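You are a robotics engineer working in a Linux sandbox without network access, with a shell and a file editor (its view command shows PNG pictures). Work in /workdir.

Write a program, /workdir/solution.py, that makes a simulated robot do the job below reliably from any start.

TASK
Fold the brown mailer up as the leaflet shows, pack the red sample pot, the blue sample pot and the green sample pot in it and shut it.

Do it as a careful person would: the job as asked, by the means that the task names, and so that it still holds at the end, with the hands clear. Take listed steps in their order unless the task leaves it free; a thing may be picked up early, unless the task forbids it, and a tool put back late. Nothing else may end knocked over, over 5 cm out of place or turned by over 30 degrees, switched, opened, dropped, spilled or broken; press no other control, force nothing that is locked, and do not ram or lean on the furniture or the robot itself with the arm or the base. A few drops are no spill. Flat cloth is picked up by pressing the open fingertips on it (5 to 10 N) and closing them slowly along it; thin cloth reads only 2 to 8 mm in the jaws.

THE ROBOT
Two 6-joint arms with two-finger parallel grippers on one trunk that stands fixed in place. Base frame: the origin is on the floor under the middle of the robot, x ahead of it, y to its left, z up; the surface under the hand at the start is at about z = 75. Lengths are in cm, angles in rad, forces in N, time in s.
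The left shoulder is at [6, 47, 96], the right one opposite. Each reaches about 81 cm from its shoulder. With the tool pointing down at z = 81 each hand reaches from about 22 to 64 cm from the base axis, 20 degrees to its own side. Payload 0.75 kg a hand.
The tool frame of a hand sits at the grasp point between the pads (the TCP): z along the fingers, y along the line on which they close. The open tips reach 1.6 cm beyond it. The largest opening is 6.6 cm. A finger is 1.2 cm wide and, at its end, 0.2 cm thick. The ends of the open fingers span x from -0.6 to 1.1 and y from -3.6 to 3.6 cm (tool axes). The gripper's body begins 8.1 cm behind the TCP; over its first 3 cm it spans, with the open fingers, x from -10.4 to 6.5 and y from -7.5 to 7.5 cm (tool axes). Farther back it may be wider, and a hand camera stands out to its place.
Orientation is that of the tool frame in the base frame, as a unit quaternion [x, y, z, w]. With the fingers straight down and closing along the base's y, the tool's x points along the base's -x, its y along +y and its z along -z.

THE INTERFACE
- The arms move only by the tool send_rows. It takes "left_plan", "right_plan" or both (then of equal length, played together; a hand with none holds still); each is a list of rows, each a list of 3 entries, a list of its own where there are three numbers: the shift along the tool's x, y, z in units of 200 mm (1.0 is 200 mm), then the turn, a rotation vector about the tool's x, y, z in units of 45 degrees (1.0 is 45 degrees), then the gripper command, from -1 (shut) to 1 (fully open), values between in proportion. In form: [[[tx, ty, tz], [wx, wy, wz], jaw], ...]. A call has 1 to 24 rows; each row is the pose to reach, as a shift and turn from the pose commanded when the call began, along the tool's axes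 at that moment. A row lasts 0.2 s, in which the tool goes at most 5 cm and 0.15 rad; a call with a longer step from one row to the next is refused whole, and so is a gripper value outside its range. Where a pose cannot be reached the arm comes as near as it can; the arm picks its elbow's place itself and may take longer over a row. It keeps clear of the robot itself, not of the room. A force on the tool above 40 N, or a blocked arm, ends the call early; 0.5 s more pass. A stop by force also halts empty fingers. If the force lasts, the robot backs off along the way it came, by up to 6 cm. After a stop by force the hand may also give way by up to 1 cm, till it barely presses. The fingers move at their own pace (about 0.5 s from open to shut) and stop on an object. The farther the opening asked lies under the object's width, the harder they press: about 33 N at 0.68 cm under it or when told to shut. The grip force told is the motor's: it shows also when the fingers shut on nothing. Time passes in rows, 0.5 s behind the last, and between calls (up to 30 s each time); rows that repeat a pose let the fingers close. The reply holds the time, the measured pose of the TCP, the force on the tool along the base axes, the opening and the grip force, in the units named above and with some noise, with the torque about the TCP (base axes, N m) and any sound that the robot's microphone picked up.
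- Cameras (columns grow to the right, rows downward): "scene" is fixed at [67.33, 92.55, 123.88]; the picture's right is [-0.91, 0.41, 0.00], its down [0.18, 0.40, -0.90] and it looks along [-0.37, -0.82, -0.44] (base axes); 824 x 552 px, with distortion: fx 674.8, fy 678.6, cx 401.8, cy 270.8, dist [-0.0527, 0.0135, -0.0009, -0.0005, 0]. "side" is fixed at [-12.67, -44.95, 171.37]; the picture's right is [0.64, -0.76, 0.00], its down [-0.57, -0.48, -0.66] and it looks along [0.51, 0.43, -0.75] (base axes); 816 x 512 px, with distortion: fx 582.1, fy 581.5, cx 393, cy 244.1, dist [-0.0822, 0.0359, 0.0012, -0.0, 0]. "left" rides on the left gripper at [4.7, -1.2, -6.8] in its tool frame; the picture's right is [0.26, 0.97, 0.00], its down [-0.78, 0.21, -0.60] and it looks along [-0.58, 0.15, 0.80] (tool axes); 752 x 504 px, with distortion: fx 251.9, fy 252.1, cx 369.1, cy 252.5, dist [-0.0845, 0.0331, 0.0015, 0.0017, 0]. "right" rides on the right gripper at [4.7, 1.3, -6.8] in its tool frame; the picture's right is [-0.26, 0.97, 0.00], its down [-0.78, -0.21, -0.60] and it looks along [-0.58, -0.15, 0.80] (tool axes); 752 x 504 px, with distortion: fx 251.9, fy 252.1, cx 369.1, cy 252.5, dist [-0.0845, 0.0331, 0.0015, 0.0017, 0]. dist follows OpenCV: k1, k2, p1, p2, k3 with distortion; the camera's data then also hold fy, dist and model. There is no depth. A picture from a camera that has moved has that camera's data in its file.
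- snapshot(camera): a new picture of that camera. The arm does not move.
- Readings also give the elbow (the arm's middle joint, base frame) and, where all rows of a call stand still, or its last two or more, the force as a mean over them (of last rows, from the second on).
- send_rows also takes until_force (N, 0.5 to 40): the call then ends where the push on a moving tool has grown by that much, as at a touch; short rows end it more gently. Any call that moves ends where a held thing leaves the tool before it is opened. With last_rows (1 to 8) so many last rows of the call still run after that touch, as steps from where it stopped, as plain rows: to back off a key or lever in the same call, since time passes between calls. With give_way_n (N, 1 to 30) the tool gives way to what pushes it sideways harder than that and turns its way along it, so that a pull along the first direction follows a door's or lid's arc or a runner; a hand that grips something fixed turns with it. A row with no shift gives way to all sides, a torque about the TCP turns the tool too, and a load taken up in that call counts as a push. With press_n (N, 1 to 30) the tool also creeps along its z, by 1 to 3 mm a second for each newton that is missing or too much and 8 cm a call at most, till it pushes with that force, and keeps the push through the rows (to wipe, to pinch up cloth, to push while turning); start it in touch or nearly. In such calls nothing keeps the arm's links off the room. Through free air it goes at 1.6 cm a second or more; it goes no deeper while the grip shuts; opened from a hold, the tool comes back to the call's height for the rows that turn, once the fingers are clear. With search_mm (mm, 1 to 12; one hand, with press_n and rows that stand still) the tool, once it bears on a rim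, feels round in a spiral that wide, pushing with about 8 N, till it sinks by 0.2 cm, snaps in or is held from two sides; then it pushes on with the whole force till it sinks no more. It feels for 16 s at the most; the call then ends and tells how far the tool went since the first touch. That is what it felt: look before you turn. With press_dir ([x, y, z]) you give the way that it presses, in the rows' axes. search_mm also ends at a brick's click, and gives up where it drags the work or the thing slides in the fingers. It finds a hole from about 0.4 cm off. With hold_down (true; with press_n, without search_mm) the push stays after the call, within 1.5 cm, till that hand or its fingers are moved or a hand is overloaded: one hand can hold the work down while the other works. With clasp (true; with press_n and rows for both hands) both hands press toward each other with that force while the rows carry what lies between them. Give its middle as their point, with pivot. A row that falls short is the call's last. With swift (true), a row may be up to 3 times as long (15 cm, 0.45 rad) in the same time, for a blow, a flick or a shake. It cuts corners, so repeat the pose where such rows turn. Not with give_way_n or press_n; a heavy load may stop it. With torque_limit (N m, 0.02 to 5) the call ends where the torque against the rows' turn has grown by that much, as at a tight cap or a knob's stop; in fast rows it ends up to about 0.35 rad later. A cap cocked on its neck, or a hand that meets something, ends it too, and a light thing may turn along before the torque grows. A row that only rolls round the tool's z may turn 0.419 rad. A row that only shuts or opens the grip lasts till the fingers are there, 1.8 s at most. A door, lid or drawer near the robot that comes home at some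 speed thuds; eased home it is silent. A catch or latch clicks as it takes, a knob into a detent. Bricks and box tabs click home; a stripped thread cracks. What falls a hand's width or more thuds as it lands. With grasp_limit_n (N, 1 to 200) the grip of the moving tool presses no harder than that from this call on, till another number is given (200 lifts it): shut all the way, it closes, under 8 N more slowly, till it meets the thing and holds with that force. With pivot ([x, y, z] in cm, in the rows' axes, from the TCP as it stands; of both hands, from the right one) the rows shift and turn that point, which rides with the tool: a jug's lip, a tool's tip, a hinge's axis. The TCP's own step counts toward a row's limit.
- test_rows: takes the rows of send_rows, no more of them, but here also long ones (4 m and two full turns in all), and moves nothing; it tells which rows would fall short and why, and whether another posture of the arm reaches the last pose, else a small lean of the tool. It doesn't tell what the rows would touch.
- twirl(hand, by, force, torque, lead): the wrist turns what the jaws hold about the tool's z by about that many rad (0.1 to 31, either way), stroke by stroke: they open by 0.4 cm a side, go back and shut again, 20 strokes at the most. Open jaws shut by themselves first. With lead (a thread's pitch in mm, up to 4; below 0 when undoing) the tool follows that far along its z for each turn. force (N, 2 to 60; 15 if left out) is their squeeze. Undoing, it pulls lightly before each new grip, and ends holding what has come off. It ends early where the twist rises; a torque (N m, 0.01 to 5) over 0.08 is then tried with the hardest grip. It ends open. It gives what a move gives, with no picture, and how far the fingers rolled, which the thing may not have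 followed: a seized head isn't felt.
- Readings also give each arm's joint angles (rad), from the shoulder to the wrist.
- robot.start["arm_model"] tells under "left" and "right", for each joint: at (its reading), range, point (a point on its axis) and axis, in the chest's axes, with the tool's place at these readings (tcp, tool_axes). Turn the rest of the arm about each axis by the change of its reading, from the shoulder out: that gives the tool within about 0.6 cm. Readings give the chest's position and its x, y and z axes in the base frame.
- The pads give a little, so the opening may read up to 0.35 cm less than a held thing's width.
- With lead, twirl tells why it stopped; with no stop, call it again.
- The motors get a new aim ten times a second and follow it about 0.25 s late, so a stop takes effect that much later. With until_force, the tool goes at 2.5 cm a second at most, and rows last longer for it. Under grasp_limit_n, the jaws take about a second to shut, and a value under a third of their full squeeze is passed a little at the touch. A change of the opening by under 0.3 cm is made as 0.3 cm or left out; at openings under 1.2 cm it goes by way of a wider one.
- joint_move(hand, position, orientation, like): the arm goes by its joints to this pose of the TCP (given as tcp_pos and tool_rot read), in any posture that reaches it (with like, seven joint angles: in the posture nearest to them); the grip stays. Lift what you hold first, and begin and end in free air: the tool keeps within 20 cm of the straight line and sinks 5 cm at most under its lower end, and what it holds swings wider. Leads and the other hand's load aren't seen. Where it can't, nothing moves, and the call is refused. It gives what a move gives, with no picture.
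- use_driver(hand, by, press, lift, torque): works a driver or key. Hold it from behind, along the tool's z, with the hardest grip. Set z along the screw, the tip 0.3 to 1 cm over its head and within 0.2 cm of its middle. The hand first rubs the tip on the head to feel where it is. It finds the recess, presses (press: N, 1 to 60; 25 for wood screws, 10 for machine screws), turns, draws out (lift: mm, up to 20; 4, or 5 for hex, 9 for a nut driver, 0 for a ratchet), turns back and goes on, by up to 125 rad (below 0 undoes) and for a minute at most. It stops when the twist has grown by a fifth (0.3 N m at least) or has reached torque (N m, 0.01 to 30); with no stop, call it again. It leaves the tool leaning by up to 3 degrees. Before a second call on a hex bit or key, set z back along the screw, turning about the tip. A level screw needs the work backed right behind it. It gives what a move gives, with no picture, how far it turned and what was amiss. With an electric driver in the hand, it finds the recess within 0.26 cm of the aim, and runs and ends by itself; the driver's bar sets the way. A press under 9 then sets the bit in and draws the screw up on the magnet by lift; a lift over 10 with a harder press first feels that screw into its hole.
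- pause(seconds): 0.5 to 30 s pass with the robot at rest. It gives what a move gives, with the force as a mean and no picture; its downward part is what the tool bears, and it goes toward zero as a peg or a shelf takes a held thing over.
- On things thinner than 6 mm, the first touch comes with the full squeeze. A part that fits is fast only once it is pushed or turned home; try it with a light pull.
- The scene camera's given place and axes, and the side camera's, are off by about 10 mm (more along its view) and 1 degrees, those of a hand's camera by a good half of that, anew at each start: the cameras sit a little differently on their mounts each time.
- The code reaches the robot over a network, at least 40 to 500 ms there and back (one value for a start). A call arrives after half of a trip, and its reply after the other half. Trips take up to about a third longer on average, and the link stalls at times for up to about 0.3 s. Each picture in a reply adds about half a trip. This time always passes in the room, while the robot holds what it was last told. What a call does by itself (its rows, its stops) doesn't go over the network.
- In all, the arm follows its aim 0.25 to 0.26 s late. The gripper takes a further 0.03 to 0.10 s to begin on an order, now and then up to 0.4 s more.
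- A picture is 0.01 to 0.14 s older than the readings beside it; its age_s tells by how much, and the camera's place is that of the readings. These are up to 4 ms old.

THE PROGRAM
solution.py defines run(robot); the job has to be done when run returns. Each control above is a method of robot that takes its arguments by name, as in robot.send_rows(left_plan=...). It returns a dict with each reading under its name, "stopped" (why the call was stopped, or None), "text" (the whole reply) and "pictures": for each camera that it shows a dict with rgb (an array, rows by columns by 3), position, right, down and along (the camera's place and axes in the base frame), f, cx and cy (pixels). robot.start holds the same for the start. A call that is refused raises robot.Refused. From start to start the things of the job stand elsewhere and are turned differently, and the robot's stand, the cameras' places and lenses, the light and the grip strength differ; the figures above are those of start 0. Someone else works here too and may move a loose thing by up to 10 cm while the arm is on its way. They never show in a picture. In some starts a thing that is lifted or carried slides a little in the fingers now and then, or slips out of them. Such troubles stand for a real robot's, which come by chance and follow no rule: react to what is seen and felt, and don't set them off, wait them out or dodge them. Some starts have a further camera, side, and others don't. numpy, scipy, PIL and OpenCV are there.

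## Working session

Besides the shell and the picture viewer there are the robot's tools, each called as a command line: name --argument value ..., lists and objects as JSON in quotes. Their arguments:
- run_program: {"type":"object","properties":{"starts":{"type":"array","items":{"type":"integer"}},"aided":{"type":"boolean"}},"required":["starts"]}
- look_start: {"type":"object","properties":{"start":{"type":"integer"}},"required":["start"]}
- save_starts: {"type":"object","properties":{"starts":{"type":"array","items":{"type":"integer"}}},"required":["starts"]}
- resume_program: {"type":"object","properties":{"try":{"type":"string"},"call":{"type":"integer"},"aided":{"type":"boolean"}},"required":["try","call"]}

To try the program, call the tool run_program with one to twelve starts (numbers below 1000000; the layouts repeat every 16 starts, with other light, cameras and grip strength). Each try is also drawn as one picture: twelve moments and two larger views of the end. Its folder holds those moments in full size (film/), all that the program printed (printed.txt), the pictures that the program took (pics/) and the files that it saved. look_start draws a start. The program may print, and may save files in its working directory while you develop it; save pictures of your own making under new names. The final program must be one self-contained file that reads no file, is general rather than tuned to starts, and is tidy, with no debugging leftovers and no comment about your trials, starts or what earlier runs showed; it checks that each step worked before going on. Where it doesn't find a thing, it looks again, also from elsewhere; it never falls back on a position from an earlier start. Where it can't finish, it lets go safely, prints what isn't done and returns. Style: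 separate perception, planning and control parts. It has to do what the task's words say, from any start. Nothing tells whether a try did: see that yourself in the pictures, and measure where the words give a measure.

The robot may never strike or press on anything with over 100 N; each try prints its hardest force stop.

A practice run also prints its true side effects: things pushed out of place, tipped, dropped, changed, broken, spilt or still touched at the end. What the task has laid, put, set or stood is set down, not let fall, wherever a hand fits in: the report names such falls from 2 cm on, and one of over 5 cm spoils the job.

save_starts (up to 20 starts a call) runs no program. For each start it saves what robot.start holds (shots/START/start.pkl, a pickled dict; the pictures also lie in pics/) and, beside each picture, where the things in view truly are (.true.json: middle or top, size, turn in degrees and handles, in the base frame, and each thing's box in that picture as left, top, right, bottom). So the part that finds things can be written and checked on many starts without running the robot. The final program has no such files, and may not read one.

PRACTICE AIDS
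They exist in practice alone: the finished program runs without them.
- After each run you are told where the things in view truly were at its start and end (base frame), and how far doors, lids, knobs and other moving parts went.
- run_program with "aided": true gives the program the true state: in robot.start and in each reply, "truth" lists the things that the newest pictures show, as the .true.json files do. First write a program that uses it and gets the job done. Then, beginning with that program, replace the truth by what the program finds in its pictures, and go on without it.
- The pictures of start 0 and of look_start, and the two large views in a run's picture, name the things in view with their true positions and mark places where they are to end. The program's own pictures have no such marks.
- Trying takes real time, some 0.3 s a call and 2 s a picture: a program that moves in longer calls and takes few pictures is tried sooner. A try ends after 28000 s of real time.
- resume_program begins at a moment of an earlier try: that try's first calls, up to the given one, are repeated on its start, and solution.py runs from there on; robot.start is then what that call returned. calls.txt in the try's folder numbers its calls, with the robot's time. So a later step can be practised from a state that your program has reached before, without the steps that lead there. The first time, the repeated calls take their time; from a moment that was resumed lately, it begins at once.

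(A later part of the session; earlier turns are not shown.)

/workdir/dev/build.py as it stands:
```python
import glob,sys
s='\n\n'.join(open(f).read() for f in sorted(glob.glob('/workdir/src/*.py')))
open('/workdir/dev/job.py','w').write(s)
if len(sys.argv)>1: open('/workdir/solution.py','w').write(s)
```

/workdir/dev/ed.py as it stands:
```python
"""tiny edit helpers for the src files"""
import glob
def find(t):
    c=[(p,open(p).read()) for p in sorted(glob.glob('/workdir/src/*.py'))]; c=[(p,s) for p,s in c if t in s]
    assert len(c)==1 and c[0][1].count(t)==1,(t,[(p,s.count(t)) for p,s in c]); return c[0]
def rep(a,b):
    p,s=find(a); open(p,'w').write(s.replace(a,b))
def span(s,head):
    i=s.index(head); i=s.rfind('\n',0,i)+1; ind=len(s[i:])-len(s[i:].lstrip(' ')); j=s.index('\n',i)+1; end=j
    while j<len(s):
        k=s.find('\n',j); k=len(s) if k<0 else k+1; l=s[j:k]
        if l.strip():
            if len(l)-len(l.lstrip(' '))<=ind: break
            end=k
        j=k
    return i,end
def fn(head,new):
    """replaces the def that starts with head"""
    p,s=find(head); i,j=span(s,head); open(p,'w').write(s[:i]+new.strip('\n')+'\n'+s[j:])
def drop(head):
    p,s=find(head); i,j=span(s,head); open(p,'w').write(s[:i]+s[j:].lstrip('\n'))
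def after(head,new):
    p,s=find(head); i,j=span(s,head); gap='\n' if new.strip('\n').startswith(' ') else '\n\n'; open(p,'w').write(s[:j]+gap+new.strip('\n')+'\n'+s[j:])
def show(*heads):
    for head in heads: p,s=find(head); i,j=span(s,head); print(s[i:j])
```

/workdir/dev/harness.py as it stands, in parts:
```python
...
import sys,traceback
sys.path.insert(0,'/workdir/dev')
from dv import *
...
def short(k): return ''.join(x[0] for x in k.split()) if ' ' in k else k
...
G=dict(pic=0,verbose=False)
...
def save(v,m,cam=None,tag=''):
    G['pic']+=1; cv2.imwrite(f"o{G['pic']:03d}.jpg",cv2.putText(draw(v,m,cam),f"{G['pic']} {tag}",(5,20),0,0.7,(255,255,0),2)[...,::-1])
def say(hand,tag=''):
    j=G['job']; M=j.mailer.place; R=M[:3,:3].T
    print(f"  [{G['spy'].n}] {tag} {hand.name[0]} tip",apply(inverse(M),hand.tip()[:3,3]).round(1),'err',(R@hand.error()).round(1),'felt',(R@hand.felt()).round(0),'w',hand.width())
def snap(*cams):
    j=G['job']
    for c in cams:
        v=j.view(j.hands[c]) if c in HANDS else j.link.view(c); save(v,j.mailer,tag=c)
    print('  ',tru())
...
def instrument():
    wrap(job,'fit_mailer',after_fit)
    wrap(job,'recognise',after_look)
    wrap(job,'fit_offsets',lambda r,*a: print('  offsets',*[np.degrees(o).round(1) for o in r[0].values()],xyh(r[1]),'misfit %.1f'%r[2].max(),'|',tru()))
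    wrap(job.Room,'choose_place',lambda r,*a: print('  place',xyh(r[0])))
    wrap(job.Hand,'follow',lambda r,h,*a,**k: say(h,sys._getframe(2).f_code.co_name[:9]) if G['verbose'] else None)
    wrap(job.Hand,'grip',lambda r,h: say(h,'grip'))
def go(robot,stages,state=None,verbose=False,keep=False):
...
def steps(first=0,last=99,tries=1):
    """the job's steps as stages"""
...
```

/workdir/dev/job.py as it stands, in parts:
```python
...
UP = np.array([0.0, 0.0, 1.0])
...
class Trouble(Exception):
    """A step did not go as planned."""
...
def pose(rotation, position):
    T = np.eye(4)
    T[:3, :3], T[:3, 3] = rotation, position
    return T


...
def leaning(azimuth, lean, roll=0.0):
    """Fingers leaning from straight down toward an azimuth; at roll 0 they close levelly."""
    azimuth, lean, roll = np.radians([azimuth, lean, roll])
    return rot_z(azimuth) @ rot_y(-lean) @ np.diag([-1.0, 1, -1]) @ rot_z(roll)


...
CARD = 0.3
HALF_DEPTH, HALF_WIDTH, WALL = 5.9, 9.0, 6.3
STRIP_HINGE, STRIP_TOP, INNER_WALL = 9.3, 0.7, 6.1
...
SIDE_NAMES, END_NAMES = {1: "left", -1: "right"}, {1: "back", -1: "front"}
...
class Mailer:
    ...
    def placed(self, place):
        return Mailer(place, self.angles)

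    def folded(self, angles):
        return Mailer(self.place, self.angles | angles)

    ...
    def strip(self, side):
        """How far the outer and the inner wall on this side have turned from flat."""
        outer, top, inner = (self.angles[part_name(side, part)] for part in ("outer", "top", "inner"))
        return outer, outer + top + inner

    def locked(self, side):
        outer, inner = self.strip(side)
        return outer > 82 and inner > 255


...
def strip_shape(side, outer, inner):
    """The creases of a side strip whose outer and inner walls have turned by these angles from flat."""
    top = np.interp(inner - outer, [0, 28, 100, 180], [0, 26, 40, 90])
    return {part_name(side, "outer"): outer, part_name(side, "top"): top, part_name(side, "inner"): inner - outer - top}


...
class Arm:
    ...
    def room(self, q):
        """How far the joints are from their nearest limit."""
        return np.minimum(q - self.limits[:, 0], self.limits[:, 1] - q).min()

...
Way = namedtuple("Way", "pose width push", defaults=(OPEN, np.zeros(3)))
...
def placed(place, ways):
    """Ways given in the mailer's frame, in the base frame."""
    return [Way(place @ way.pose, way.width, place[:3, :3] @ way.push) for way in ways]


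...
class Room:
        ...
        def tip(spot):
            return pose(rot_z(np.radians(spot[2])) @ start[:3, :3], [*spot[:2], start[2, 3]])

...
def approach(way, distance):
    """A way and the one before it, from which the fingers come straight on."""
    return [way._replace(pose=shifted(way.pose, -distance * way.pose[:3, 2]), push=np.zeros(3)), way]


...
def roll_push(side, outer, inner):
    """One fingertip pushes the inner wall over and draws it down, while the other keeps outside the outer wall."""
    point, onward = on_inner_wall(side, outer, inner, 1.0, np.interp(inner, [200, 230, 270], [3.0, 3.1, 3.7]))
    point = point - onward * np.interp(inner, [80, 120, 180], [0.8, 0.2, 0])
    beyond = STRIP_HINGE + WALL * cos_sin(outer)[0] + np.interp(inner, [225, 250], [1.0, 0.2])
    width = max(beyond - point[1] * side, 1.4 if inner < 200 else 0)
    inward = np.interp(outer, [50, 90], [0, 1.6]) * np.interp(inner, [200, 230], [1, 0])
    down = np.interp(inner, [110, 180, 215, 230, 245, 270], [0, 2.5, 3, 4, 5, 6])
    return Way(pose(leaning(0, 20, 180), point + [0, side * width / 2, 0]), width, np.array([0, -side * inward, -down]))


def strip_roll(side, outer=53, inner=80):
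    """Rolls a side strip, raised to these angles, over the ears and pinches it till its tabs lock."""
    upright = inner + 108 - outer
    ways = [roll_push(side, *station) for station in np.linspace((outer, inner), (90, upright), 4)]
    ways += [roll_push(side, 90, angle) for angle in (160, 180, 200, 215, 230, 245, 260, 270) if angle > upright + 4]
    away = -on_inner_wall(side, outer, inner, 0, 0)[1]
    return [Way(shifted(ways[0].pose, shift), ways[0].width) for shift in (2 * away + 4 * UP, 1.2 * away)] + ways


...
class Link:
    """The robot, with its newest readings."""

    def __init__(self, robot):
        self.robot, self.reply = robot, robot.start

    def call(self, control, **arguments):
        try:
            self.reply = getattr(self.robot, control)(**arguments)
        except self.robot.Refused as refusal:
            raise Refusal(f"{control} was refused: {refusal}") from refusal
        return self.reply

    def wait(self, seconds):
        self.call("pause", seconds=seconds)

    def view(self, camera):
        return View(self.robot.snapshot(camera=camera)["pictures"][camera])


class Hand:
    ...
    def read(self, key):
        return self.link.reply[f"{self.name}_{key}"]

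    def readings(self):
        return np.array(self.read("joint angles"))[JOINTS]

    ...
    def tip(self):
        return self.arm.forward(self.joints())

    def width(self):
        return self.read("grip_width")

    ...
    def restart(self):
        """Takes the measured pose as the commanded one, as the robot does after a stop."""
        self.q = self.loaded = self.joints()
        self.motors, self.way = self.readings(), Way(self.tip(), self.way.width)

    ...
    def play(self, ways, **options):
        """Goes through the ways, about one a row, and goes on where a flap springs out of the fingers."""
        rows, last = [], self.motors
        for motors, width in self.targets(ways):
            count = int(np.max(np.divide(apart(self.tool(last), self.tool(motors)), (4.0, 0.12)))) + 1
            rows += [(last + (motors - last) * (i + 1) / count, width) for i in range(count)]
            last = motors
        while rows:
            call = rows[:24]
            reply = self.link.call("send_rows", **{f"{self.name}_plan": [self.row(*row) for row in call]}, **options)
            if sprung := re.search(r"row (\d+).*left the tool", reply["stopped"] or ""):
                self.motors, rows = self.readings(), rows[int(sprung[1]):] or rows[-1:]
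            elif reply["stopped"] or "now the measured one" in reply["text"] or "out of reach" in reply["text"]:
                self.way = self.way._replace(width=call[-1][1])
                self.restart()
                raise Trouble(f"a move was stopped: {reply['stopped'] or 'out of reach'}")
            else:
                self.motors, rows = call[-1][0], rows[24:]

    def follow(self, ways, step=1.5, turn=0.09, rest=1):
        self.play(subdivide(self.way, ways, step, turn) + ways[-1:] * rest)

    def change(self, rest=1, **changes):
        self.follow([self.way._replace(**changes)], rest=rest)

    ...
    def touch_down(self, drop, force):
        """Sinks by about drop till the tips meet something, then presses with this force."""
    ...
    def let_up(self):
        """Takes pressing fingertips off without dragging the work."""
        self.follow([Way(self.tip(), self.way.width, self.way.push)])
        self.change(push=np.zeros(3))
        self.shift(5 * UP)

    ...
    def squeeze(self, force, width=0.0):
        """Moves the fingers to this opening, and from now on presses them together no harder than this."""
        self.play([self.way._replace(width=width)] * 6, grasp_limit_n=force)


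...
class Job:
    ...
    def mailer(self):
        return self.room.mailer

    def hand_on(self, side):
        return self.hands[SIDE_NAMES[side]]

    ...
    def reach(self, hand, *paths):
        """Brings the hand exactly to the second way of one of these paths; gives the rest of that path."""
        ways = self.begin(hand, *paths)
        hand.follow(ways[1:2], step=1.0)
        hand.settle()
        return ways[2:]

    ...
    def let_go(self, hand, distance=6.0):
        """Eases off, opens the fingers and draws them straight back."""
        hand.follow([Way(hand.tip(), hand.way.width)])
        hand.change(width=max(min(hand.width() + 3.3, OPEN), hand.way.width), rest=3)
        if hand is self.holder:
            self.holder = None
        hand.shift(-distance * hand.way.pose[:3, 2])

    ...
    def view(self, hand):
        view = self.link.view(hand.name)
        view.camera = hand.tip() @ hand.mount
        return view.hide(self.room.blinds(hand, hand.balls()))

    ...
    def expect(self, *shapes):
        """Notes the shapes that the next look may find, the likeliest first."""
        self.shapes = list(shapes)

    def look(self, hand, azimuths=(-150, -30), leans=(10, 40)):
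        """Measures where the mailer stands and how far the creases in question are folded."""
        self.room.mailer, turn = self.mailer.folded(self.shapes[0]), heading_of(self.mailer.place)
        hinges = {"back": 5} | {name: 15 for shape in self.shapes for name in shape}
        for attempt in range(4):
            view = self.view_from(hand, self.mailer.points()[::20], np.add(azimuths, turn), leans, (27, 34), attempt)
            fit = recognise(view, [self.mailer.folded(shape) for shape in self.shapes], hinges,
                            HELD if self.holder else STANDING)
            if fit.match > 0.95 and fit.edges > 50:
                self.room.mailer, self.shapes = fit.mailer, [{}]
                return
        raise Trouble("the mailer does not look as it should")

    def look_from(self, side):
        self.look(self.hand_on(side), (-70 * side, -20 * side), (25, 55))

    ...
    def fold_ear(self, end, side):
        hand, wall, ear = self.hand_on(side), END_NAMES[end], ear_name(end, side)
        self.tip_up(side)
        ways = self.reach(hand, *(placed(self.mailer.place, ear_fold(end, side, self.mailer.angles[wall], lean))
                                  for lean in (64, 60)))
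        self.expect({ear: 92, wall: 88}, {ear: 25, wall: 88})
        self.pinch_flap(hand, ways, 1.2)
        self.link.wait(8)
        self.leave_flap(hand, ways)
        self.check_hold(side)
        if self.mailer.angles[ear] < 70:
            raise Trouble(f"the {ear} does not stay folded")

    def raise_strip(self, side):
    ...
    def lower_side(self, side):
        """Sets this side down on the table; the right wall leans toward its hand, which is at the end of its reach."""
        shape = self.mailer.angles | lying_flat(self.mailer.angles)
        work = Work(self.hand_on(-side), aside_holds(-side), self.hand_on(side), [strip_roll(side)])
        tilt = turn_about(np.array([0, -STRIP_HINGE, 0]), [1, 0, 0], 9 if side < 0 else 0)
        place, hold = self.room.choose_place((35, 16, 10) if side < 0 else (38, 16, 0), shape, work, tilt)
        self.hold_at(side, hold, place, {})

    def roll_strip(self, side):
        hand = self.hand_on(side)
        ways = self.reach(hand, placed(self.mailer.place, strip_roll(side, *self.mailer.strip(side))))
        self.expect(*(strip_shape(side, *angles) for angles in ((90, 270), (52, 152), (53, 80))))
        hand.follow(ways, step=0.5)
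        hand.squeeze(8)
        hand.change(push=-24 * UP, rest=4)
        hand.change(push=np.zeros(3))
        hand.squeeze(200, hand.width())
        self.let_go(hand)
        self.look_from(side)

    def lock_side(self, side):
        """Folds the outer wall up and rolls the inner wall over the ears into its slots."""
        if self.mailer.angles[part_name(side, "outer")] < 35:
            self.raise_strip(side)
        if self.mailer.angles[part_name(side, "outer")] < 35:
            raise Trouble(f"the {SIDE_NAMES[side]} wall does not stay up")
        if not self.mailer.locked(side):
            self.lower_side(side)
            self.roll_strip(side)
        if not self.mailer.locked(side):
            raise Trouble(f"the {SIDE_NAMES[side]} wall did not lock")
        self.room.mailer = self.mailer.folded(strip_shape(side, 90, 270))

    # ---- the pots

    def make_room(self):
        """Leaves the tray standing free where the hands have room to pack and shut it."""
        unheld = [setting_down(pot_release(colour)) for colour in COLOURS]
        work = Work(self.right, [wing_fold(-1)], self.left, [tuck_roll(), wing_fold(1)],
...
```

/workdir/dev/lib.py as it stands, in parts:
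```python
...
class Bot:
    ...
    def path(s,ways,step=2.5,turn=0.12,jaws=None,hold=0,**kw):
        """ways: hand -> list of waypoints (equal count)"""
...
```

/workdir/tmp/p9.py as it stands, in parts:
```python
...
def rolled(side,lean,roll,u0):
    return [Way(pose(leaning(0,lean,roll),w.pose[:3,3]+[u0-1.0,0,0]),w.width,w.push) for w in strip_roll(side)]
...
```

```bash
cd /workdir && cat > tmp/e1.py <<'EOF'
import sys; sys.path.insert(0,'/workdir/dev')
from ed import *
rep('''    """The robot, with its newest readings."""

    def __init__(self, robot):
        self.robot, self.reply = robot, robot.start
''','''    """The robot, with its newest readings and the number of clicks that it has heard."""
    clicks = 0

    def __init__(self, robot):
        self.robot, self.reply = robot, robot.start
''')
rep('''from refusal
        return self.reply''','''from refusal
        self.clicks += "".join(re.findall("heard: .*", self.reply["text"])).count("click")
        return self.reply''')
rep('[3.0, 3.1, 3.7]','[3.3, 3.5, 4.1]')
rep('[0, 2.5, 3, 4, 5, 6]','[0, 3.5, 5, 7, 10, 13]')
rep('[50, 90], [0, 1.6]','[50, 90], [0, 2.0]')
rep('def locked(self, side)','def rolled(self, side)')
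after('def strip_roll(','''
def strip_presses(side):
    """Ways for the shut fingertips to get just over the top of a rolled side wall."""
    spot = [0.5, side * (STRIP_HINGE - 0.5), WALL + CARD + 1]
    return [approach(Way(pose(leaning(azimuth, 20, roll), spot), 0.0), 3)
            for azimuth, roll in ((0, 90), (0, -90), (-90 * side, 0), (-90 * side, 180))]
''')
fn('def roll_strip(','''
    def latched(self, side):
        """Whether both tabs of this wall have clicked home; the right wall is the first."""
        return self.link.clicks >= (4 if side > 0 else 2)

    def roll_strip(self, side):
        """Rolls the raised strip over, lets its top yield, and draws the inner wall down into its slots."""
        hand = self.hand_on(side)
        ways = self.reach(hand, placed(self.mailer.place, strip_roll(side, *self.mailer.strip(side))))
        self.expect(*(strip_shape(side, *angles) for angles in ((90, 270), (52, 152), (53, 80))))
        hand.follow(ways[:-3], step=0.4)
        self.link.wait(12)
        hand.follow(ways[-3:], step=0.4)
        hand.squeeze(8)
        try:
            for force in (17, 20, 22):
                if not self.latched(side):
                    hand.change(push=-force * UP, rest=8)
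            hand.change(push=np.zeros(3))
        finally:
            hand.squeeze(200, hand.width() + 0.6)
        self.let_go(hand)
        self.look_from(side)

    def press_strip(self, side):
        hand = self.hand_on(side)
        self.reach(hand, *(placed(self.mailer.place, ways) for ways in strip_presses(side)))
        hand.touch_down(1.0, 15)
        for force in (20, 25, 28):
            if not self.latched(side):
                hand.change(push=-force * UP, rest=8)
        hand.let_up()
''')
fn('def lock_side(','''
    def lock_side(self, side):
        """Folds the outer wall up and rolls the inner wall over the ears into its slots."""
        if self.mailer.strip(side)[0] < 35:
            self.raise_strip(side)
        if self.mailer.strip(side)[0] < 35:
            raise Trouble(f"the {SIDE_NAMES[side]} wall does not stay up")
        self.lower_side(side)
        if not self.mailer.rolled(side):
            self.roll_strip(side)
        if not self.mailer.rolled(side):
            raise Trouble(f"the {SIDE_NAMES[side]} wall does not stay rolled in")
        self.room.mailer = self.mailer.folded(strip_shape(side, 90, 270))
        if not self.latched(side):
            self.press_strip(side)
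        if not self.latched(side):
            print(f"The {SIDE_NAMES[side]} wall stands, but its tabs were not heard to click.")
''')
rep('''        hinges = {"back": 5} | {name''','''        hinges = {"back": 5, "front": 3} | {name''')
rep('''        self.expect({ear: 92, wall: 88}, {ear: 25, wall: 88})
''','''        self.room.mailer = self.mailer.folded({wall: 88})
        self.expect({ear: 92}, {ear: 25})
''')
EOF
python3 tmp/e1.py && grep -n "locked" src/*.py; python3 dev/build.py; sed -i "s/lambda r,h: say(h,'grip'))/lambda r,h: say(h,'grip F=%.0f'%h.read('grip_force')))/" dev/harness.py; cat tmp/p6.py; time python3 tmp/p6.py 3
```

```text
src/b_model.py:125:    """The creases once the four walls stand and are locked."""
import sys; sys.path.insert(0,'/workdir/tmp')
from p1 import *
def parked(j):
    for h in (j.left,j.right):
        q=h.posture(pose(leaning(0,0),j.PARKING[h.name]),np.array([0,0,2,0,1,0])); h.q=q; j.link.reply[h.name+'_joint angles']=list(np.insert(q,2,0)); h.way=Way(h.arm.forward(q))
for i in map(int,sys.argv[1:]) if __name__=="__main__" else []:
    j=mk(i); parked(j); j.room.mailer=Mailer(on_table(38,16,0),tray_shape()); t0=time.time(); s=f'{i}'
    unheld = [setting_down(pot_release(c)) for c in COLOURS]
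    work = Work(j.right, [wing_fold(-1)], j.left, [tuck_roll(), wing_fold(1)], [*unheld, shutting(tray_shape() | {"tuck": 72})])
    try:
        place,hold=j.room.without(*COLOURS).choose_place((37,max(17,j.room.board[:,1].max()+17),5),j.mailer.angles,work); j.room.mailer=j.mailer.placed(place)
        s+=f' {xyh(place)} m{j.room.without(*COLOURS).work_margin(place,work,hold,0):.1f} {time.time()-t0:.0f}s'
        for c in COLOURS:
            while not j.room.packed(c):
                t0=time.time(); h,w=j.room.choose_transfer(c); R=j.room.without(c); q=R.best_posture(h,w)[0]
                T=shifted(w[1].pose,(8 if h is j.left else 1.8)*UP); h.q=h.posture(T,q); h.way=Way(T); n=len(R.pot_route(h,w[-1].pose)); parked(j)
                j.room.pots[c]=j.room.pot_top(w[-1].pose[:3,3]); s+=f' {c[0]}:{h.name[0]}{n}'+(f'{w[-1].pose[:2,3]}' if h is j.right else '')+(f'({time.time()-t0:.0f}s)' if time.time()-t0>3 else '')
    except Trouble as e:
        s+=f' {e}'
        if 'room' in str(e):
            for p in work.holds: why(j.room,j.right,placed(j.mailer.place,p))
            for p in [*work.paths,*work.unheld]: print('-'); why(j.room,j.left,placed(j.mailer.place,p))
    print(s,flush=True)
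3 [33.  15.5 12. ] m1.2 1s r:l2 b:r2[34. -2.] b:l2 g:r2[32. -2.] g:l2
real	0m2.040s
user	0m2.100s
sys	0m0.071s
```

```bash
cd /workdir && cat >> dev/harness.py <<'EOF'
def tail(side):
    def f(j):
        j.roll_strip(side); assert j.mailer.rolled(side); j.room.mailer=j.mailer.folded(strip_shape(side,90,270))
        if not j.latched(side): j.press_strip(side); snap(j.hand_on(side).name)
    f.__name__=f'tail{side}'; return f
def loud(j): G['verbose']=True
def calm(j): G['verbose']=False
EOF
cat > solution.py <<'EOF'
import sys; sys.path.insert(0,'/workdir/dev')
from harness import *
def run(robot):
    go(robot,[loud,tail(-1),calm]+steps(7,8,2)+['j.raise_strip(1)','j.lower_side(1)',loud,tail(1),calm,'j.make_room()']+steps(10,12,2),state='/workdir/runs/054_start3/s274.pkl',keep=True)
EOF
```

```text
(no output)
```

resume_program --try "054_start3" --call 274 --aided true

```text
start 3: the program ran to its end; ended at 613 s after 17 calls; force stops 0; side effects: mailer is still touched; mailer front is still touched; mailer right inner is still touched; picture: runs/056_start3/film.png
truly, at the start (base frame, cm): brown mailer middle [41.7, 22.1, 75.1], turned -90.0 degrees; red sample pot middle [27.2, -13.0, 77.2], turned -84.0 degrees; brown mailer inside top [42.1, 22.1, 75.3], turned -90.0 degrees; blue sample pot middle [34.6, -12.2, 77.2], turned -84.0 degrees; green sample pot middle [42.1, -11.4, 77.2], turned -84.0 degrees; sample board middle [34.6, -12.2, 75.2], turned -84.0 degrees; brown mailer front wall middle [32.7, 22.1, 75.1], turned to 0.0 degrees (shut 90.0, open 0.0); brown mailer left front ear middle [32.7, 33.7, 75.1], turned to -0.0 degrees (shut 90.0, open 0.0); brown mailer right inner wall middle [41.7, 2.7, 75.1],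 turned to 0.0 degrees (shut 90.0, open 0.0); brown mailer right front ear middle [32.8, 10.4, 75.1], turned to -0.0 degrees (shut 90.0, open 0.0); brown mailer left outer wall middle [41.6, 34.6, 75.1], turned to -0.0 degrees (shut 90.0, open 0.0); brown mailer right outer wall middle [41.7, 9.6, 75.1], turned to -0.0 degrees (shut 90.0, open 0.0); brown mailer right wall top middle [41.7, 6.1, 75.1], turned to 0.0 degrees (shut 90.0, open 0.0); brown mailer back wall middle [50.7, 22.1, 75.1], turned to -0.0 degrees (shut 90.0, open 0.0); brown mailer left wall top middle [41.6, 38.1, 75.1], turned to 0.0 degrees (shut 90.0, open 0.0); old toothbrush middle [48.0, -31.0, 75.8], turned -86.0 degrees
truly, at the end (base frame, cm): brown mailer middle [34.2, 13.6, 76.3], turned -93.0 degrees; red sample pot middle [27.2, -13.0, 77.2], turned -84.0 degrees; brown mailer inside top [34.6, 13.6, 76.5], turned -93.0 degrees; blue sample pot middle [34.6, -12.2, 77.2], turned -84.0 degrees; green sample pot middle [42.1, -11.4, 77.2], turned -84.0 degrees; brown mailer right front ear middle [30.4, 4.5, 78.2], turned to 89.6 degrees (shut 90.0, open 0.0); brown mailer right outer wall middle [33.6, 4.0, 78.3], turned to 89.9 degrees (shut 90.0, open 0.0); brown mailer right inner wall middle [33.7, 4.6, 78.6], turned to 106.6 degrees (shut 90.0, open 0.0); brown mailer front wall middle [28.2, 13.5, 79.4], turned to 89.9 degrees (shut 90.0, open 0.0); brown mailer right wall top middle [33.6, 3.9, 81.5], turned to 73.4 degrees (shut 90.0, open 0.0); brown mailer right back ear middle [37.3, 4.1, 78.5], turned to 89.6 degrees (shut 90.0, open 0.0); brown mailer left front ear middle [29.1, 25.0, 80.8], turned to 5.5 degrees (shut 90.0, open 0.0); brown mailer left outer wall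 middle [34.8, 26.0, 78.0], turned to 0.5 degrees (shut 90.0, open 0.0); brown mailer back wall middle [40.4, 12.9, 79.5], turned to 83.2 degrees (shut 90.0, open 0.0); brown mailer left wall top middle [35.0, 29.4, 78.5], turned to 1.1 degrees (shut 90.0, open 0.0); brown mailer right lid wing middle [40.8, 1.2, 86.9], turned to 0.0 degrees (shut 90.0, open 0.0)
truly, parts that move: brown mailer front wall turns from 90 (shut) to 0 (open) degrees: 0 at the start, 0 to 90 on the way, 89.9 at the end; brown mailer left front ear turns from 90 (shut) to 0 (open) degrees: -0 at the start, -0 to 5.5 on the way, 5.5 at the end; brown mailer right inner wall turns from 90 (shut) to 0 (open) degrees: 0 at the start, 0 to 110 on the way, 106.6 at the end; brown mailer right front ear turns from 90 (shut) to 0 (open) degrees: -0 at the start, -0 to 95.6 on the way, 89.6 at the end; brown mailer left outer wall turns from 90 (shut) to 0 (open) degrees: -0 at the start, -0 to 0.6 on the way, 0.5 at the end; brown mailer right outer wall turns from 90 (shut) to 0 (open) degrees: -0 at the start, -0 to 90.5 on the way, 89.9 at the end; brown mailer right wall top turns from 90 (shut) to 0 (open) degrees: 0 at the start, 0 to 76.8 on the way, 73.4 at the end; brown mailer back wall turns from 90 (shut) to 0 (open) degrees: -0 at the start, -0 to 83.2 on the way, 83.2 at the end
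```

```bash
cd /workdir && cat runs/056_start3/log.txt | cut -c1-240
```

```text
== loud done: call 275 t=568 cpu=0
  [276] change r tip [ -3.6 -10.1  21. ] err [0.1 0.1 0.2] felt [-0. -1.  2.] w 1.34
  [279] reach r tip [  1.1 -16.1   9.2] err [-0.1  0.1 -0.1] felt [-0.  0. -0.] w 1.34
  [280] change r tip [  1.  -15.9   9.3] err [-0.  -0.1 -0.1] felt [-0. -0. -0.] w 1.34
  [281] change r tip [  0.9 -16.    9.1] err [ 0.1 -0.   0. ] felt [ 0.  0. -0.] w 1.34
  [283] roll_stri r tip [-0.3 -8.4  2.8] err [1.3 0.1 1.4] felt [-0. -1. -1.] w 3.86
  [285] roll_stri r tip [-0.8 -9.   0.8] err [1.8 0.  1.5] felt [ 1.  0. -4.] w 1.13
  [287] change r tip [-1.1 -9.1  0.7] err [2.1 0.2 1.6] felt [-1. -3. -3.] w 0.84
  [288] change r tip [-1.3 -9.3  0.7] err [2.3 0.3 1.7] felt [-0. -3. -5.] w 0.84
  [289] send_rows None ["right hand out of reach, approached as far as the arm can: row 1 (row 1: the arm would meet the robot's body; short by 0.5 cm and 0.017 rad)"]
FAILED <function tail.<locals>.f at 0x7fc94d194ea0> Trouble('a move was stopped: out of reach') ['roll_strip:1989', 'change:1467', 'g:42', 'follow:1464', 'play:1459']
   TRUE [34.2, 13.6] -3.0 tilt7 front=90 back=83 lbe=5 lfe=6 rbe=90 rfe=90 ro=90 rt=73 ri=107
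```

```bash
cd /workdir && tail -4 runs/056_start3/calls.txt | cut -c1-150; cat >> dev/harness.py <<'EOF'
def log(h,tag):
    say(h,tag+' F=%.1f %s'%(h.read('grip_force'),h.read('contact_force'))); j=G['job']; save(j.view(h),j.mailer,tag=tag); T=G['spy'].truth
    print('       ',[T[k]['now'] for k in ('back wall',h.name+' back ear',h.name+' outer wall',h.name+' wall top',h.name+' inner wall')])
EOF
cat > solution.py <<'EOF'
import sys; sys.path.insert(0,'/workdir/dev')
from harness import *
def press(j):
    side=-1; hand=j.right
    j.reach(hand, *(placed(j.mailer.place, ways) for ways in strip_presses(side))); log(hand,'over')
    hand.touch_down(1.0, 10); log(hand,'10')
    for force in (15,20, 25, 28):
        if not j.latched(side):
            hand.change(push=-force * UP, rest=8); log(hand,f'{force}')
    hand.let_up(); log(hand,'up')
def run(robot):
    go(robot,['j.let_go(R); j.look_from(-1)',press],state='/workdir/runs/056_start3/fail.pkl',keep=True)
EOF
```

```text
288 610.1 s send_rows
289 611.1 s send_rows
290 613.0 s send_rows
291 613.2 s snapshot
```

resume_program --try "056_start3" --call 290 --aided true

```text
start 3: the program ran to its end; ended at 617 s after 4 calls; force stops 0; side effects: mailer front is still touched; picture: runs/057_start3/film.png
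truly, at the start (base frame, cm): brown mailer middle [41.7, 22.1, 75.1], turned -90.0 degrees; red sample pot middle [27.2, -13.0, 77.2], turned -84.0 degrees; brown mailer inside top [42.1, 22.1, 75.3], turned -90.0 degrees; blue sample pot middle [34.6, -12.2, 77.2], turned -84.0 degrees; green sample pot middle [42.1, -11.4, 77.2], turned -84.0 degrees; sample board middle [34.6, -12.2, 75.2], turned -84.0 degrees; brown mailer front wall middle [32.7, 22.1, 75.1], turned to 0.0 degrees (shut 90.0, open 0.0); brown mailer left front ear middle [32.7, 33.7, 75.1], turned to -0.0 degrees (shut 90.0, open 0.0); brown mailer right inner wall middle [41.7, 2.7, 75.1], turned to 0.0 degrees (shut 90.0, open 0.0); brown mailer right front ear middle [32.8, 10.4, 75.1], turned to -0.0 degrees (shut 90.0, open 0.0); brown mailer left outer wall middle [41.6, 34.6, 75.1], turned to -0.0 degrees (shut 90.0, open 0.0); brown mailer right outer wall middle [41.7, 9.6, 75.1], turned to -0.0 degrees (shut 90.0, open 0.0); brown mailer right wall top middle [41.7, 6.1, 75.1], turned to 0.0 degrees (shut 90.0, open 0.0); brown mailer back wall middle [50.7, 22.1, 75.1], turned to -0.0 degrees (shut 90.0, open 0.0); brown mailer left wall top middle [41.6, 38.1, 75.1], turned to 0.0 degrees (shut 90.0, open 0.0); old toothbrush middle [48.0, -31.0, 75.8], turned -86.0 degrees
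truly, at the end (base frame, cm): brown mailer middle [34.4, 13.9, 76.3], turned -92.0 degrees; red sample pot middle [27.2, -13.0, 77.2], turned -84.0 degrees; brown mailer inside top [34.8, 13.9, 76.5], turned -92.0 degrees; blue sample pot middle [34.6, -12.2, 77.2], turned -84.0 degrees; green sample pot middle [42.1, -11.4, 77.2], turned -84.0 degrees; brown mailer right front ear middle [30.8, 4.7, 78.2], turned to 89.6 degrees (shut 90.0, open 0.0); brown mailer right outer wall middle [34.1, 4.2, 78.3], turned to 89.8 degrees (shut 90.0, open 0.0); brown mailer right inner wall middle [34.1, 4.9, 78.6], turned to 106.5 degrees (shut 90.0, open 0.0); brown mailer front wall middle [28.4, 13.7, 79.4], turned to 90.0 degrees (shut 90.0, open 0.0); brown mailer right wall top middle [34.0, 4.2, 81.5], turned to 72.6 degrees (shut 90.0, open 0.0); brown mailer right back ear middle [37.7, 4.4, 78.5], turned to 89.5 degrees (shut 90.0, open 0.0); brown mailer left front ear middle [29.1, 25.2, 80.8], turned to 5.5 degrees (shut 90.0, open 0.0); brown mailer left outer wall middle [34.8, 26.3, 77.9], turned to 0.5 degrees (shut 90.0, open 0.0); brown mailer back wall middle [40.6, 13.3, 79.4], turned to 83.2 degrees (shut 90.0, open 0.0); brown mailer left wall top middle [34.9, 29.7, 78.4], turned to 1.1 degrees (shut 90.0, open 0.0); brown mailer right lid wing middle [41.3, 1.7, 86.9], turned to 0.0 degrees (shut 90.0, open 0.0)
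truly, parts that move: brown mailer front wall turns from 90 (shut) to 0 (open) degrees: 0 at the start, 0 to 90 on the way, 90 at the end; brown mailer left front ear turns from 90 (shut) to 0 (open) degrees: -0 at the start, -0 to 5.5 on the way, 5.5 at the end; brown mailer right inner wall turns from 90 (shut) to 0 (open) degrees: 0 at the start, 0 to 110 on the way, 106.5 at the end; brown mailer right front ear turns from 90 (shut) to 0 (open) degrees: -0 at the start, -0 to 95.6 on the way, 89.6 at the end; brown mailer left outer wall turns from 90 (shut) to 0 (open) degrees: -0 at the start, -0 to 0.6 on the way, 0.5 at the end; brown mailer right outer wall turns from 90 (shut) to 0 (open) degrees: -0 at the start, -0 to 90.5 on the way, 89.8 at the end; brown mailer right wall top turns from 90 (shut) to 0 (open) degrees: 0 at the start, 0 to 76.8 on the way, 72.6 at the end; brown mailer back wall turns from 90 (shut) to 0 (open) degrees: -0 at the start, -0 to 83.2 on the way, 83.2 at the end
```

```bash
cd /workdir && cat runs/057_start3/log.txt | cut -c1-240
```

```text
  [293] send_rows None ["right hand out of reach, approached as far as the arm can: row 1 (row 1: the arm would meet the robot's body; short by 3.1 cm and 0.035 rad)"]
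FAILED j.let_go(R); j.look_from(-1) Trouble('a move was stopped: out of reach') ['g:94', 'let_go:1627', 'shift:1470', 'g:42', 'follow:1464', 'play:1459']
   TRUE [34.4, 13.9] -2.0 tilt7 front=90 back=83 lbe=5 lfe=6 rbe=90 rfe=90 ro=90 rt=73 ri=106
```

```bash
cd /workdir && cat > tmp/e1.py <<'EOF'
import sys; sys.path.insert(0,'/workdir/dev')
from ed import *
rep('''            elif reply["stopped"] or "now the measured one" in reply["text"] or "out of reach" in reply["text"]:
                self.way = self.way._replace(width=call[-1][1])
                self.restart()
                raise Trouble(f"a move was stopped: {reply['stopped'] or 'out of reach'}")
            else:''','''            elif reply["stopped"] or "now the measured one" in reply["text"]:
                self.way = self.way._replace(width=call[-1][1])
                self.restart()
                raise Trouble(f"a move was stopped: {reply['stopped']}")
            elif short := re.search(r"out of reach.*?row (\\d+)", reply["text"]):
                reached = [(self.motors, self.width()), *call][int(short[1]) - 1:][:2]
                self.way = self.way._replace(width=reached[1][1])
                self.restart()
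                self.motors = (reached[0][0] + reached[1][0]) / 2
                raise Trouble(f"the {self.name} arm fell short of its path")
            else:''')
rep('[3.3, 3.5, 4.1]','[3.1, 3.2, 3.7]')
rep('[0, 3.5, 5, 7, 10, 13]','[0, 3, 4.5, 6, 7.5, 9]')
rep('hand.follow(ways[:-3], step=0.4)','hand.follow(ways[:-3], step=0.25)')
rep('for force in (17, 20, 22):','for force in (15, 18):')
EOF
python3 tmp/e1.py; python3 dev/build.py
cat > solution.py <<'EOF'
import sys; sys.path.insert(0,'/workdir/dev')
from harness import *
def roll(side):
  def roll(j):
    hand = j.hand_on(side)
    ways = j.reach(hand, placed(j.mailer.place, strip_roll(side, *j.mailer.strip(side))))
    j.expect(*(strip_shape(side, *angles) for angles in ((90, 270), (52, 152), (53, 80))))
    hand.follow(ways[:-3], step=0.25); log(hand,'230')
    j.link.wait(12); log(hand,'held')
    hand.follow(ways[-3:], step=0.4); log(hand,'270')
    hand.squeeze(8)
    for force in (15, 18):
        if not j.latched(side):
            hand.change(push=-force * UP, rest=8); log(hand,f'{force}')
    hand.change(push=np.zeros(3))
    hand.squeeze(200, hand.width() + 0.6)
    j.let_go(hand)
    j.look_from(side)
    assert j.mailer.rolled(side); j.room.mailer=j.mailer.folded(strip_shape(side,90,270))
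  return roll
def press(side):
  def press(j):
    hand=j.hand_on(side)
    j.reach(hand, *(placed(j.mailer.place, ways) for ways in strip_presses(side))); log(hand,'over')
    hand.touch_down(1.0, 10); log(hand,'10')
    for force in (15,20, 25, 28):
        if not j.latched(side):
            hand.change(push=-force * UP, rest=8); log(hand,f'{force}')
    hand.let_up(); log(hand,'up')
  return press
def run(robot):
    go(robot,[roll(-1),press(-1)],state='/workdir/runs/054_start3/s274.pkl',keep=True)
EOF
```

```text
(no output)
```

resume_program --try "054_start3" --call 274 --aided true

```text
start 3: the program ran to its end; ended at 629 s after 29 calls; force stops 0; side effects: mailer front is still touched; picture: runs/058_start3/film.png
truly, at the start (base frame, cm): brown mailer middle [41.7, 22.1, 75.1], turned -90.0 degrees; red sample pot middle [27.2, -13.0, 77.2], turned -84.0 degrees; brown mailer inside top [42.1, 22.1, 75.3], turned -90.0 degrees; blue sample pot middle [34.6, -12.2, 77.2], turned -84.0 degrees; green sample pot middle [42.1, -11.4, 77.2], turned -84.0 degrees; sample board middle [34.6, -12.2, 75.2], turned -84.0 degrees; brown mailer front wall middle [32.7, 22.1, 75.1], turned to 0.0 degrees (shut 90.0, open 0.0); brown mailer left front ear middle [32.7, 33.7, 75.1], turned to -0.0 degrees (shut 90.0, open 0.0); brown mailer right inner wall middle [41.7, 2.7, 75.1], turned to 0.0 degrees (shut 90.0, open 0.0); brown mailer right front ear middle [32.8, 10.4, 75.1], turned to -0.0 degrees (shut 90.0, open 0.0); brown mailer left outer wall middle [41.6, 34.6, 75.1], turned to -0.0 degrees (shut 90.0, open 0.0); brown mailer right outer wall middle [41.7, 9.6, 75.1], turned to -0.0 degrees (shut 90.0, open 0.0);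 brown mailer right wall top middle [41.7, 6.1, 75.1], turned to 0.0 degrees (shut 90.0, open 0.0); brown mailer back wall middle [50.7, 22.1, 75.1], turned to -0.0 degrees (shut 90.0, open 0.0); brown mailer left wall top middle [41.6, 38.1, 75.1], turned to 0.0 degrees (shut 90.0, open 0.0); old toothbrush middle [48.0, -31.0, 75.8], turned -86.0 degrees
truly, at the end (base frame, cm): brown mailer middle [34.5, 13.8, 76.2], turned -91.0 degrees; red sample pot middle [27.2, -13.0, 77.2], turned -84.0 degrees; brown mailer inside top [34.9, 13.8, 76.3], turned -91.0 degrees; blue sample pot middle [34.6, -12.2, 77.2], turned -84.0 degrees; green sample pot middle [42.1, -11.4, 77.2], turned -84.0 degrees; brown mailer front wall middle [28.6, 13.6, 79.6], turned to 86.6 degrees (shut 90.0, open 0.0); brown mailer left front ear middle [29.1, 25.2, 80.5], turned to 5.4 degrees (shut 90.0, open 0.0); brown mailer left outer wall middle [34.8, 26.2, 77.2], turned to 0.4 degrees (shut 90.0, open 0.0); brown mailer back wall middle [40.9, 13.4, 79.0], turned to 82.8 degrees (shut 90.0, open 0.0); brown mailer right front ear middle [31.0, 4.6, 78.8], turned to 89.4 degrees (shut 90.0, open 0.0); brown mailer left wall top middle [34.9, 29.7, 77.6], turned to 1.1 degrees (shut 90.0, open 0.0); brown mailer left back ear middle [41.0, 25.0, 79.8], turned to 5.2 degrees (shut 90.0, open 0.0); brown mailer right inner wall middle [34.6, 3.0, 82.1], turned to 61.7 degrees (shut 90.0, open 0.0); brown mailer lid middle [42.5, 12.6, 87.7], turned to -0.1 degrees (shut 90.0, open 0.0); brown mailer left lid wing middle [42.7, 23.1, 88.6], turned to 0.9 degrees (shut 90.0, open 0.0); brown mailer right back ear middle [38.1, 4.3, 78.6], turned to 86.7 degrees (shut 90.0, open 0.0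)
truly, parts that move: brown mailer front wall turns from 90 (shut) to 0 (open) degrees: 0 at the start, 0 to 90.1 on the way, 86.6 at the end; brown mailer left front ear turns from 90 (shut) to 0 (open) degrees: -0 at the start, -0 to 5.5 on the way, 5.4 at the end; brown mailer right inner wall turns from 90 (shut) to 0 (open) degrees: 0 at the start, 0 to 107.3 on the way, 61.7 at the end; brown mailer right front ear turns from 90 (shut) to 0 (open) degrees: -0 at the start, -0 to 95.6 on the way, 89.4 at the end; brown mailer left outer wall turns from 90 (shut) to 0 (open) degrees: -0 at the start, -0 to 0.6 on the way, 0.4 at the end; brown mailer right outer wall turns from 90 (shut) to 0 (open) degrees: -0 at the start, -0 to 90.5 on the way, 51.7 at the end; brown mailer right wall top turns from 90 (shut) to 0 (open) degrees: 0 at the start, 0 to 77.9 on the way, 44.9 at the end; brown mailer back wall turns from 90 (shut) to 0 (open) degrees: -0 at the start, -0 to 83.3 on the way, 82.8 at the end
```

```bash
cd /workdir && cat runs/058_start3/log.txt | cut -c1-240
```

```text
  [282] 230 F=0.5 [0.9, 2.7, 3.9] r tip [-0.1 -8.4  3.4] err [1.1 0.1 1. ] felt [-1. -1.  1.] w 3.55
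        [82.1, 89.2, 88.5, 76.4, 76.3]
  [284] held F=0.6 [-0.9, -0.2, 3.0] r tip [-0.1 -8.7  3. ] err [1.1 0.4 1.4] felt [-1. -1.  1.] w 3.55
        [82.7, 89.3, 88.7, 77.9, 80.2]
  [286] send_rows stopped in row 7 (right hand): the held thing left the tool; the commanded pose is now the measured one []
  [287] 270 F=1.4 [-0.9, -0.5, 0.2] r tip [-0.5 -9.1  1.8] err [1.5 0.1 0.9] felt [-1. -2.  2.] w 1.1
        [83.1, 89.6, 89.9, 72.8, 107.3]
  [290] 15 F=9.9 [0.7, 6.3, 9.7] r tip [-0.7 -9.2  1.8] err [1.7 0.2 0.9] felt [-0. -2. -2.] w 0.89
        [83.2, 89.5, 89.8, 73.9, 106.3]
  [292] 18 F=10.0 [3.0, 7.3, 10.9] r tip [-0.9 -9.3  1.7] err [1.9 0.4 1. ] felt [-1. -2. -2.] w 0.89
        [83.3, 89.5, 89.8, 75.8, 104.4]
  [302] look#6 m=1.00 e=230 [34.6 13.7 -1.2] tilt [-2.8  3.9] front=102 back=83 lbe=8 lfe=7 rbe=95 rfe=92 ro=52 rt=40 ri=67 | TRUE [34.5, 13.8] -1.0 tilt6 front=87 back=83 lbe=5 lfe=5 rbe=87 rfe=89 ro=52 rt=45 ri=62
FAILED <function roll.<locals>.roll at 0x7ff0a6b94ea0> AssertionError() []
   TRUE [34.5, 13.8] -1.0 tilt6 front=87 back=83 lbe=5 lfe=5 rbe=87 rfe=89 ro=52 rt=45 ri=62
```

```bash
cd /workdir && python3 - <<'EOF'
s=open('solution.py').read()
a=s.index("    hand.squeeze(8)\n"); b=s.index("    j.let_go(hand)")
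s=s[:a]+'''    hand.squeeze(8)
    hand.follow([Way(hand.tip(),0.0,-12*UP)],rest=6); log(hand,'12')
    hand.follow([Way(hand.tip(),0.0,-15*UP)],rest=6); log(hand,'15')
    hand.follow([Way(hand.tip(),0.0,-4*UP)],rest=1); log(hand,'4')
    hand.squeeze(200, 3.0); log(hand,'open')
'''+s[b:]
open('solution.py','w').write(s)
EOF
cat solution.py | sed -n 8,22p
```

```text
    hand.follow(ways[:-3], step=0.25); log(hand,'230')
    j.link.wait(12); log(hand,'held')
    hand.follow(ways[-3:], step=0.4); log(hand,'270')
    hand.squeeze(8)
    hand.follow([Way(hand.tip(),0.0,-12*UP)],rest=6); log(hand,'12')
    hand.follow([Way(hand.tip(),0.0,-15*UP)],rest=6); log(hand,'15')
    hand.follow([Way(hand.tip(),0.0,-4*UP)],rest=1); log(hand,'4')
    hand.squeeze(200, 3.0); log(hand,'open')
    j.let_go(hand)
    j.look_from(side)
    assert j.mailer.rolled(side); j.room.mailer=j.mailer.folded(strip_shape(side,90,270))
  return roll
def press(side):
  def press(j):
    hand=j.hand_on(side)
```

resume_program --try "054_start3" --call 274 --aided true

```text
start 3: the program ran to its end; ended at 652 s after 47 calls; force stops 0; side effects: mailer front is still touched; picture: runs/059_start3/film.png
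truly, at the start (base frame, cm): brown mailer middle [41.7, 22.1, 75.1], turned -90.0 degrees; red sample pot middle [27.2, -13.0, 77.2], turned -84.0 degrees; brown mailer inside top [42.1, 22.1, 75.3], turned -90.0 degrees; blue sample pot middle [34.6, -12.2, 77.2], turned -84.0 degrees; green sample pot middle [42.1, -11.4, 77.2], turned -84.0 degrees; sample board middle [34.6, -12.2, 75.2], turned -84.0 degrees; brown mailer front wall middle [32.7, 22.1, 75.1], turned to 0.0 degrees (shut 90.0, open 0.0); brown mailer left front ear middle [32.7, 33.7, 75.1], turned to -0.0 degrees (shut 90.0, open 0.0); brown mailer right inner wall middle [41.7, 2.7, 75.1], turned to 0.0 degrees (shut 90.0, open 0.0); brown mailer right front ear middle [32.8, 10.4, 75.1], turned to -0.0 degrees (shut 90.0, open 0.0); brown mailer left outer wall middle [41.6, 34.6, 75.1], turned to -0.0 degrees (shut 90.0, open 0.0); brown mailer right outer wall middle [41.7, 9.6, 75.1], turned to -0.0 degrees (shut 90.0, open 0.0); brown mailer right wall top middle [41.7, 6.1, 75.1], turned to 0.0 degrees (shut 90.0, open 0.0); brown mailer back wall middle [50.7, 22.1, 75.1], turned to -0.0 degrees (shut 90.0, open 0.0); brown mailer left wall top middle [41.6, 38.1, 75.1], turned to 0.0 degrees (shut 90.0, open 0.0); old toothbrush middle [48.0, -31.0, 75.8], turned -86.0 degrees
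truly, at the end (base frame, cm): brown mailer middle [34.4, 13.9, 76.3], turned -92.0 degrees; red sample pot middle [27.2, -13.0, 77.2], turned -84.0 degrees; brown mailer inside top [34.8, 13.9, 76.5], turned -92.0 degrees; blue sample pot middle [34.6, -12.2, 77.2], turned -84.0 degrees; green sample pot middle [42.1, -11.4, 77.2], turned -84.0 degrees; brown mailer front wall middle [28.5, 13.7, 79.4], turned to 89.9 degrees (shut 90.0, open 0.0); brown mailer right wall top middle [34.1, 4.2, 81.5], turned to 80.8 degrees (shut 90.0, open 0.0); brown mailer right lid wing middle [40.3, 1.7, 87.0], turned to 0.0 degrees (shut 90.0, open 0.0); brown mailer left front ear middle [29.1, 25.2, 80.8], turned to 5.4 degrees (shut 90.0, open 0.0); brown mailer right inner wall middle [34.1, 4.9, 78.5], turned to 98.5 degrees (shut 90.0, open 0.0); brown mailer right outer wall middle [34.1, 4.2, 78.3], turned to 89.6 degrees (shut 90.0, open 0.0); brown mailer right front ear middle [30.8, 4.7, 78.2], turned to 89.5 degrees (shut 90.0, open 0.0); brown mailer right back ear middle [37.4, 4.5, 78.3], turned to 89.5 degrees (shut 90.0, open 0.0); brown mailer left outer wall middle [34.8, 26.3, 78.0], turned to 0.5 degrees (shut 90.0, open 0.0); brown mailer lid middle [40.6, 12.2, 88.3], turned to 0.1 degrees (shut 90.0, open 0.0); brown mailer back wall middle [40.4, 13.3, 79.5], turned to 88.0 degrees (shut 90.0, open 0.0)
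truly, parts that move: brown mailer front wall turns from 90 (shut) to 0 (open) degrees: 0 at the start, 0 to 89.9 on the way, 89.9 at the end; brown mailer left front ear turns from 90 (shut) to 0 (open) degrees: -0 at the start, -0 to 5.5 on the way, 5.4 at the end; brown mailer right inner wall turns from 90 (shut) to 0 (open) degrees: 0 at the start, 0 to 109.7 on the way, 98.5 at the end; brown mailer right front ear turns from 90 (shut) to 0 (open) degrees: -0 at the start, -0 to 95.6 on the way, 89.5 at the end; brown mailer left outer wall turns from 90 (shut) to 0 (open) degrees: -0 at the start, -0 to 0.6 on the way, 0.5 at the end; brown mailer right outer wall turns from 90 (shut) to 0 (open) degrees: -0 at the start, -0 to 90.3 on the way, 89.6 at the end; brown mailer right wall top turns from 90 (shut) to 0 (open) degrees: 0 at the start, 0 to 81.5 on the way, 80.8 at the end; brown mailer back wall turns from 90 (shut) to 0 (open) degrees: -0 at the start, -0 to 88 on the way, 88 at the end
```

```bash
cd /workdir && cat runs/059_start3/log.txt | cut -c1-240
```

```text
  [282] 230 F=0.6 [-0.6, -1.8, 3.5] r tip [-0.  -8.5  3.3] err [1.  0.2 1.1] felt [-1. -2.  2.] w 3.62
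        [82.4, 89.2, 88.6, 79.0, 75.4]
  [284] held F=0.6 [-1.5, -1.4, 2.8] r tip [-0.1 -8.7  3.1] err [1.1 0.3 1.3] felt [-1. -2.  2.] w 3.62
        [83.1, 89.3, 88.7, 81.5, 76.3]
  [286] send_rows stopped in row 7 (right hand): the held thing left the tool; the commanded pose is now the measured one []
  [287] 270 F=9.2 [0.0, 0.5, 0.1] r tip [-0.3 -8.9  2.2] err [ 1.3 -0.1  0.5] felt [-1. -2.  1.] w 1.01
        [83.2, 89.6, 89.9, 69.4, 108.9]
  [290] 12 F=9.7 [6.1, 10.6, 10.4] r tip [-0.4 -9.1  2.1] err [0.3 0.2 0.1] felt [-1. -2. -1.] w 0.91
        [83.2, 89.5, 89.8, 74.0, 106.1]
  [292] 15 F=11.2 [7.2, 11.3, 11.4] r tip [-0.9 -9.2  1.8] err [0.4 0.1 0.2] felt [-1. -2. -2.] w 0.94
        [83.3, 89.5, 89.8, 76.3, 103.9]
  [294] 4 F=9.8 [1.3, 1.7, -4.8] r tip [-0.9 -9.2  1.8] err [ 0.1 -0.   0. ] felt [-1. -1.  1.] w 0.94
        [83.4, 89.5, 89.8, 77.1, 103.2]
  [296] open F=0.1 [-1.7, -1.2, -3.4] r tip [-0.8 -9.1  1.9] err [-0.1 -0.1 -0.1] felt [-1. -1.  2.] w 3.05
        [83.4, 89.5, 89.7, 76.4, 102.8]
  [304] look#8 m=1.00 e=209 [34.5 13.8 -1.8] tilt [-0.1  7. ] front=102 back=84 lbe=8 lfe=7 rbe=95 rfe=92 ro=90 rt=90 ri=90 | TRUE [34.4, 13.9] -2.0 tilt7 front=90 back=83 lbe=5 lfe=5 rbe=90 rfe=90 ro=90 rt=76 ri=103
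== roll done: call 305 t=630 cpu=1
  [312] over F=25.2 [1.2, 2.6, 2.1] r tip [ 0.6 -8.7  7.6] err [-0.1 -0.1 -0. ] felt [-0. -0. -0.] w 0.0
        [83.4, 89.5, 89.7, 76.4, 102.8]
  [315] send_rows None ['heard: click, click']
  [315] 10 F=25.8 [4.0, -0.1, 14.6] r tip [ 0.2 -9.1  6.6] err [0.3 0.2 0.1] felt [-0. -0. -4.] w 0.0
        [85.2, 89.4, 89.6, 80.8, 98.5]
  [319] up F=25.2 [-0.4, -1.9, -4.4] r tip [ 0.1 -8.7 10.9] err [0.1 0.2 0.7] felt [ 0.  1. -1.] w 0.0
        [87.9, 89.5, 89.6, 80.8, 98.5]
== press done: call 321 t=652 cpu=0
```

```bash
cd /workdir && cat > tmp/e1.py <<'EOF'
import sys; sys.path.insert(0,'/workdir/dev')
from ed import *
fn('def roll_strip(','''
    def roll_strip(self, side):
        """Rolls the raised strip over, lets its top yield, and draws the inner wall down into its slots."""
        hand = self.hand_on(side)
        ways = self.reach(hand, placed(self.mailer.place, strip_roll(side, *self.mailer.strip(side))))
        self.expect(*(strip_shape(side, *angles) for angles in ((90, 270), (52, 152), (53, 80))))
        hand.follow(ways[:-3], step=0.25)
        self.link.wait(12)
        hand.follow(ways[-3:], step=0.4)
        try:
            hand.squeeze(8)
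            for force, rest in ((12, 6), (15, 6), (4, 1)):
                hand.follow([Way(hand.tip(), 0.0, -force * UP)], rest=rest)
        finally:
            hand.squeeze(200, 3.0)
        self.let_go(hand)
        self.look_from(side)
''')
rep('''        hand.touch_down(1.0, 15)
        for force in (20, 25, 28):''','''        hand.touch_down(1.0, 12)
        for force in (16, 22, 26):''')
EOF
python3 tmp/e1.py; python3 dev/build.py
cat > solution.py <<'EOF'
import sys; sys.path.insert(0,'/workdir/dev')
from harness import *
def run(robot):
    go(robot,steps(7,8,2)+['j.raise_strip(1)','j.lower_side(1)',loud,tail(1),calm,'j.make_room()']+steps(10,12,2),state='/workdir/runs/059_start3/s321.pkl',keep=True)
EOF
```

```text
(no output)
```

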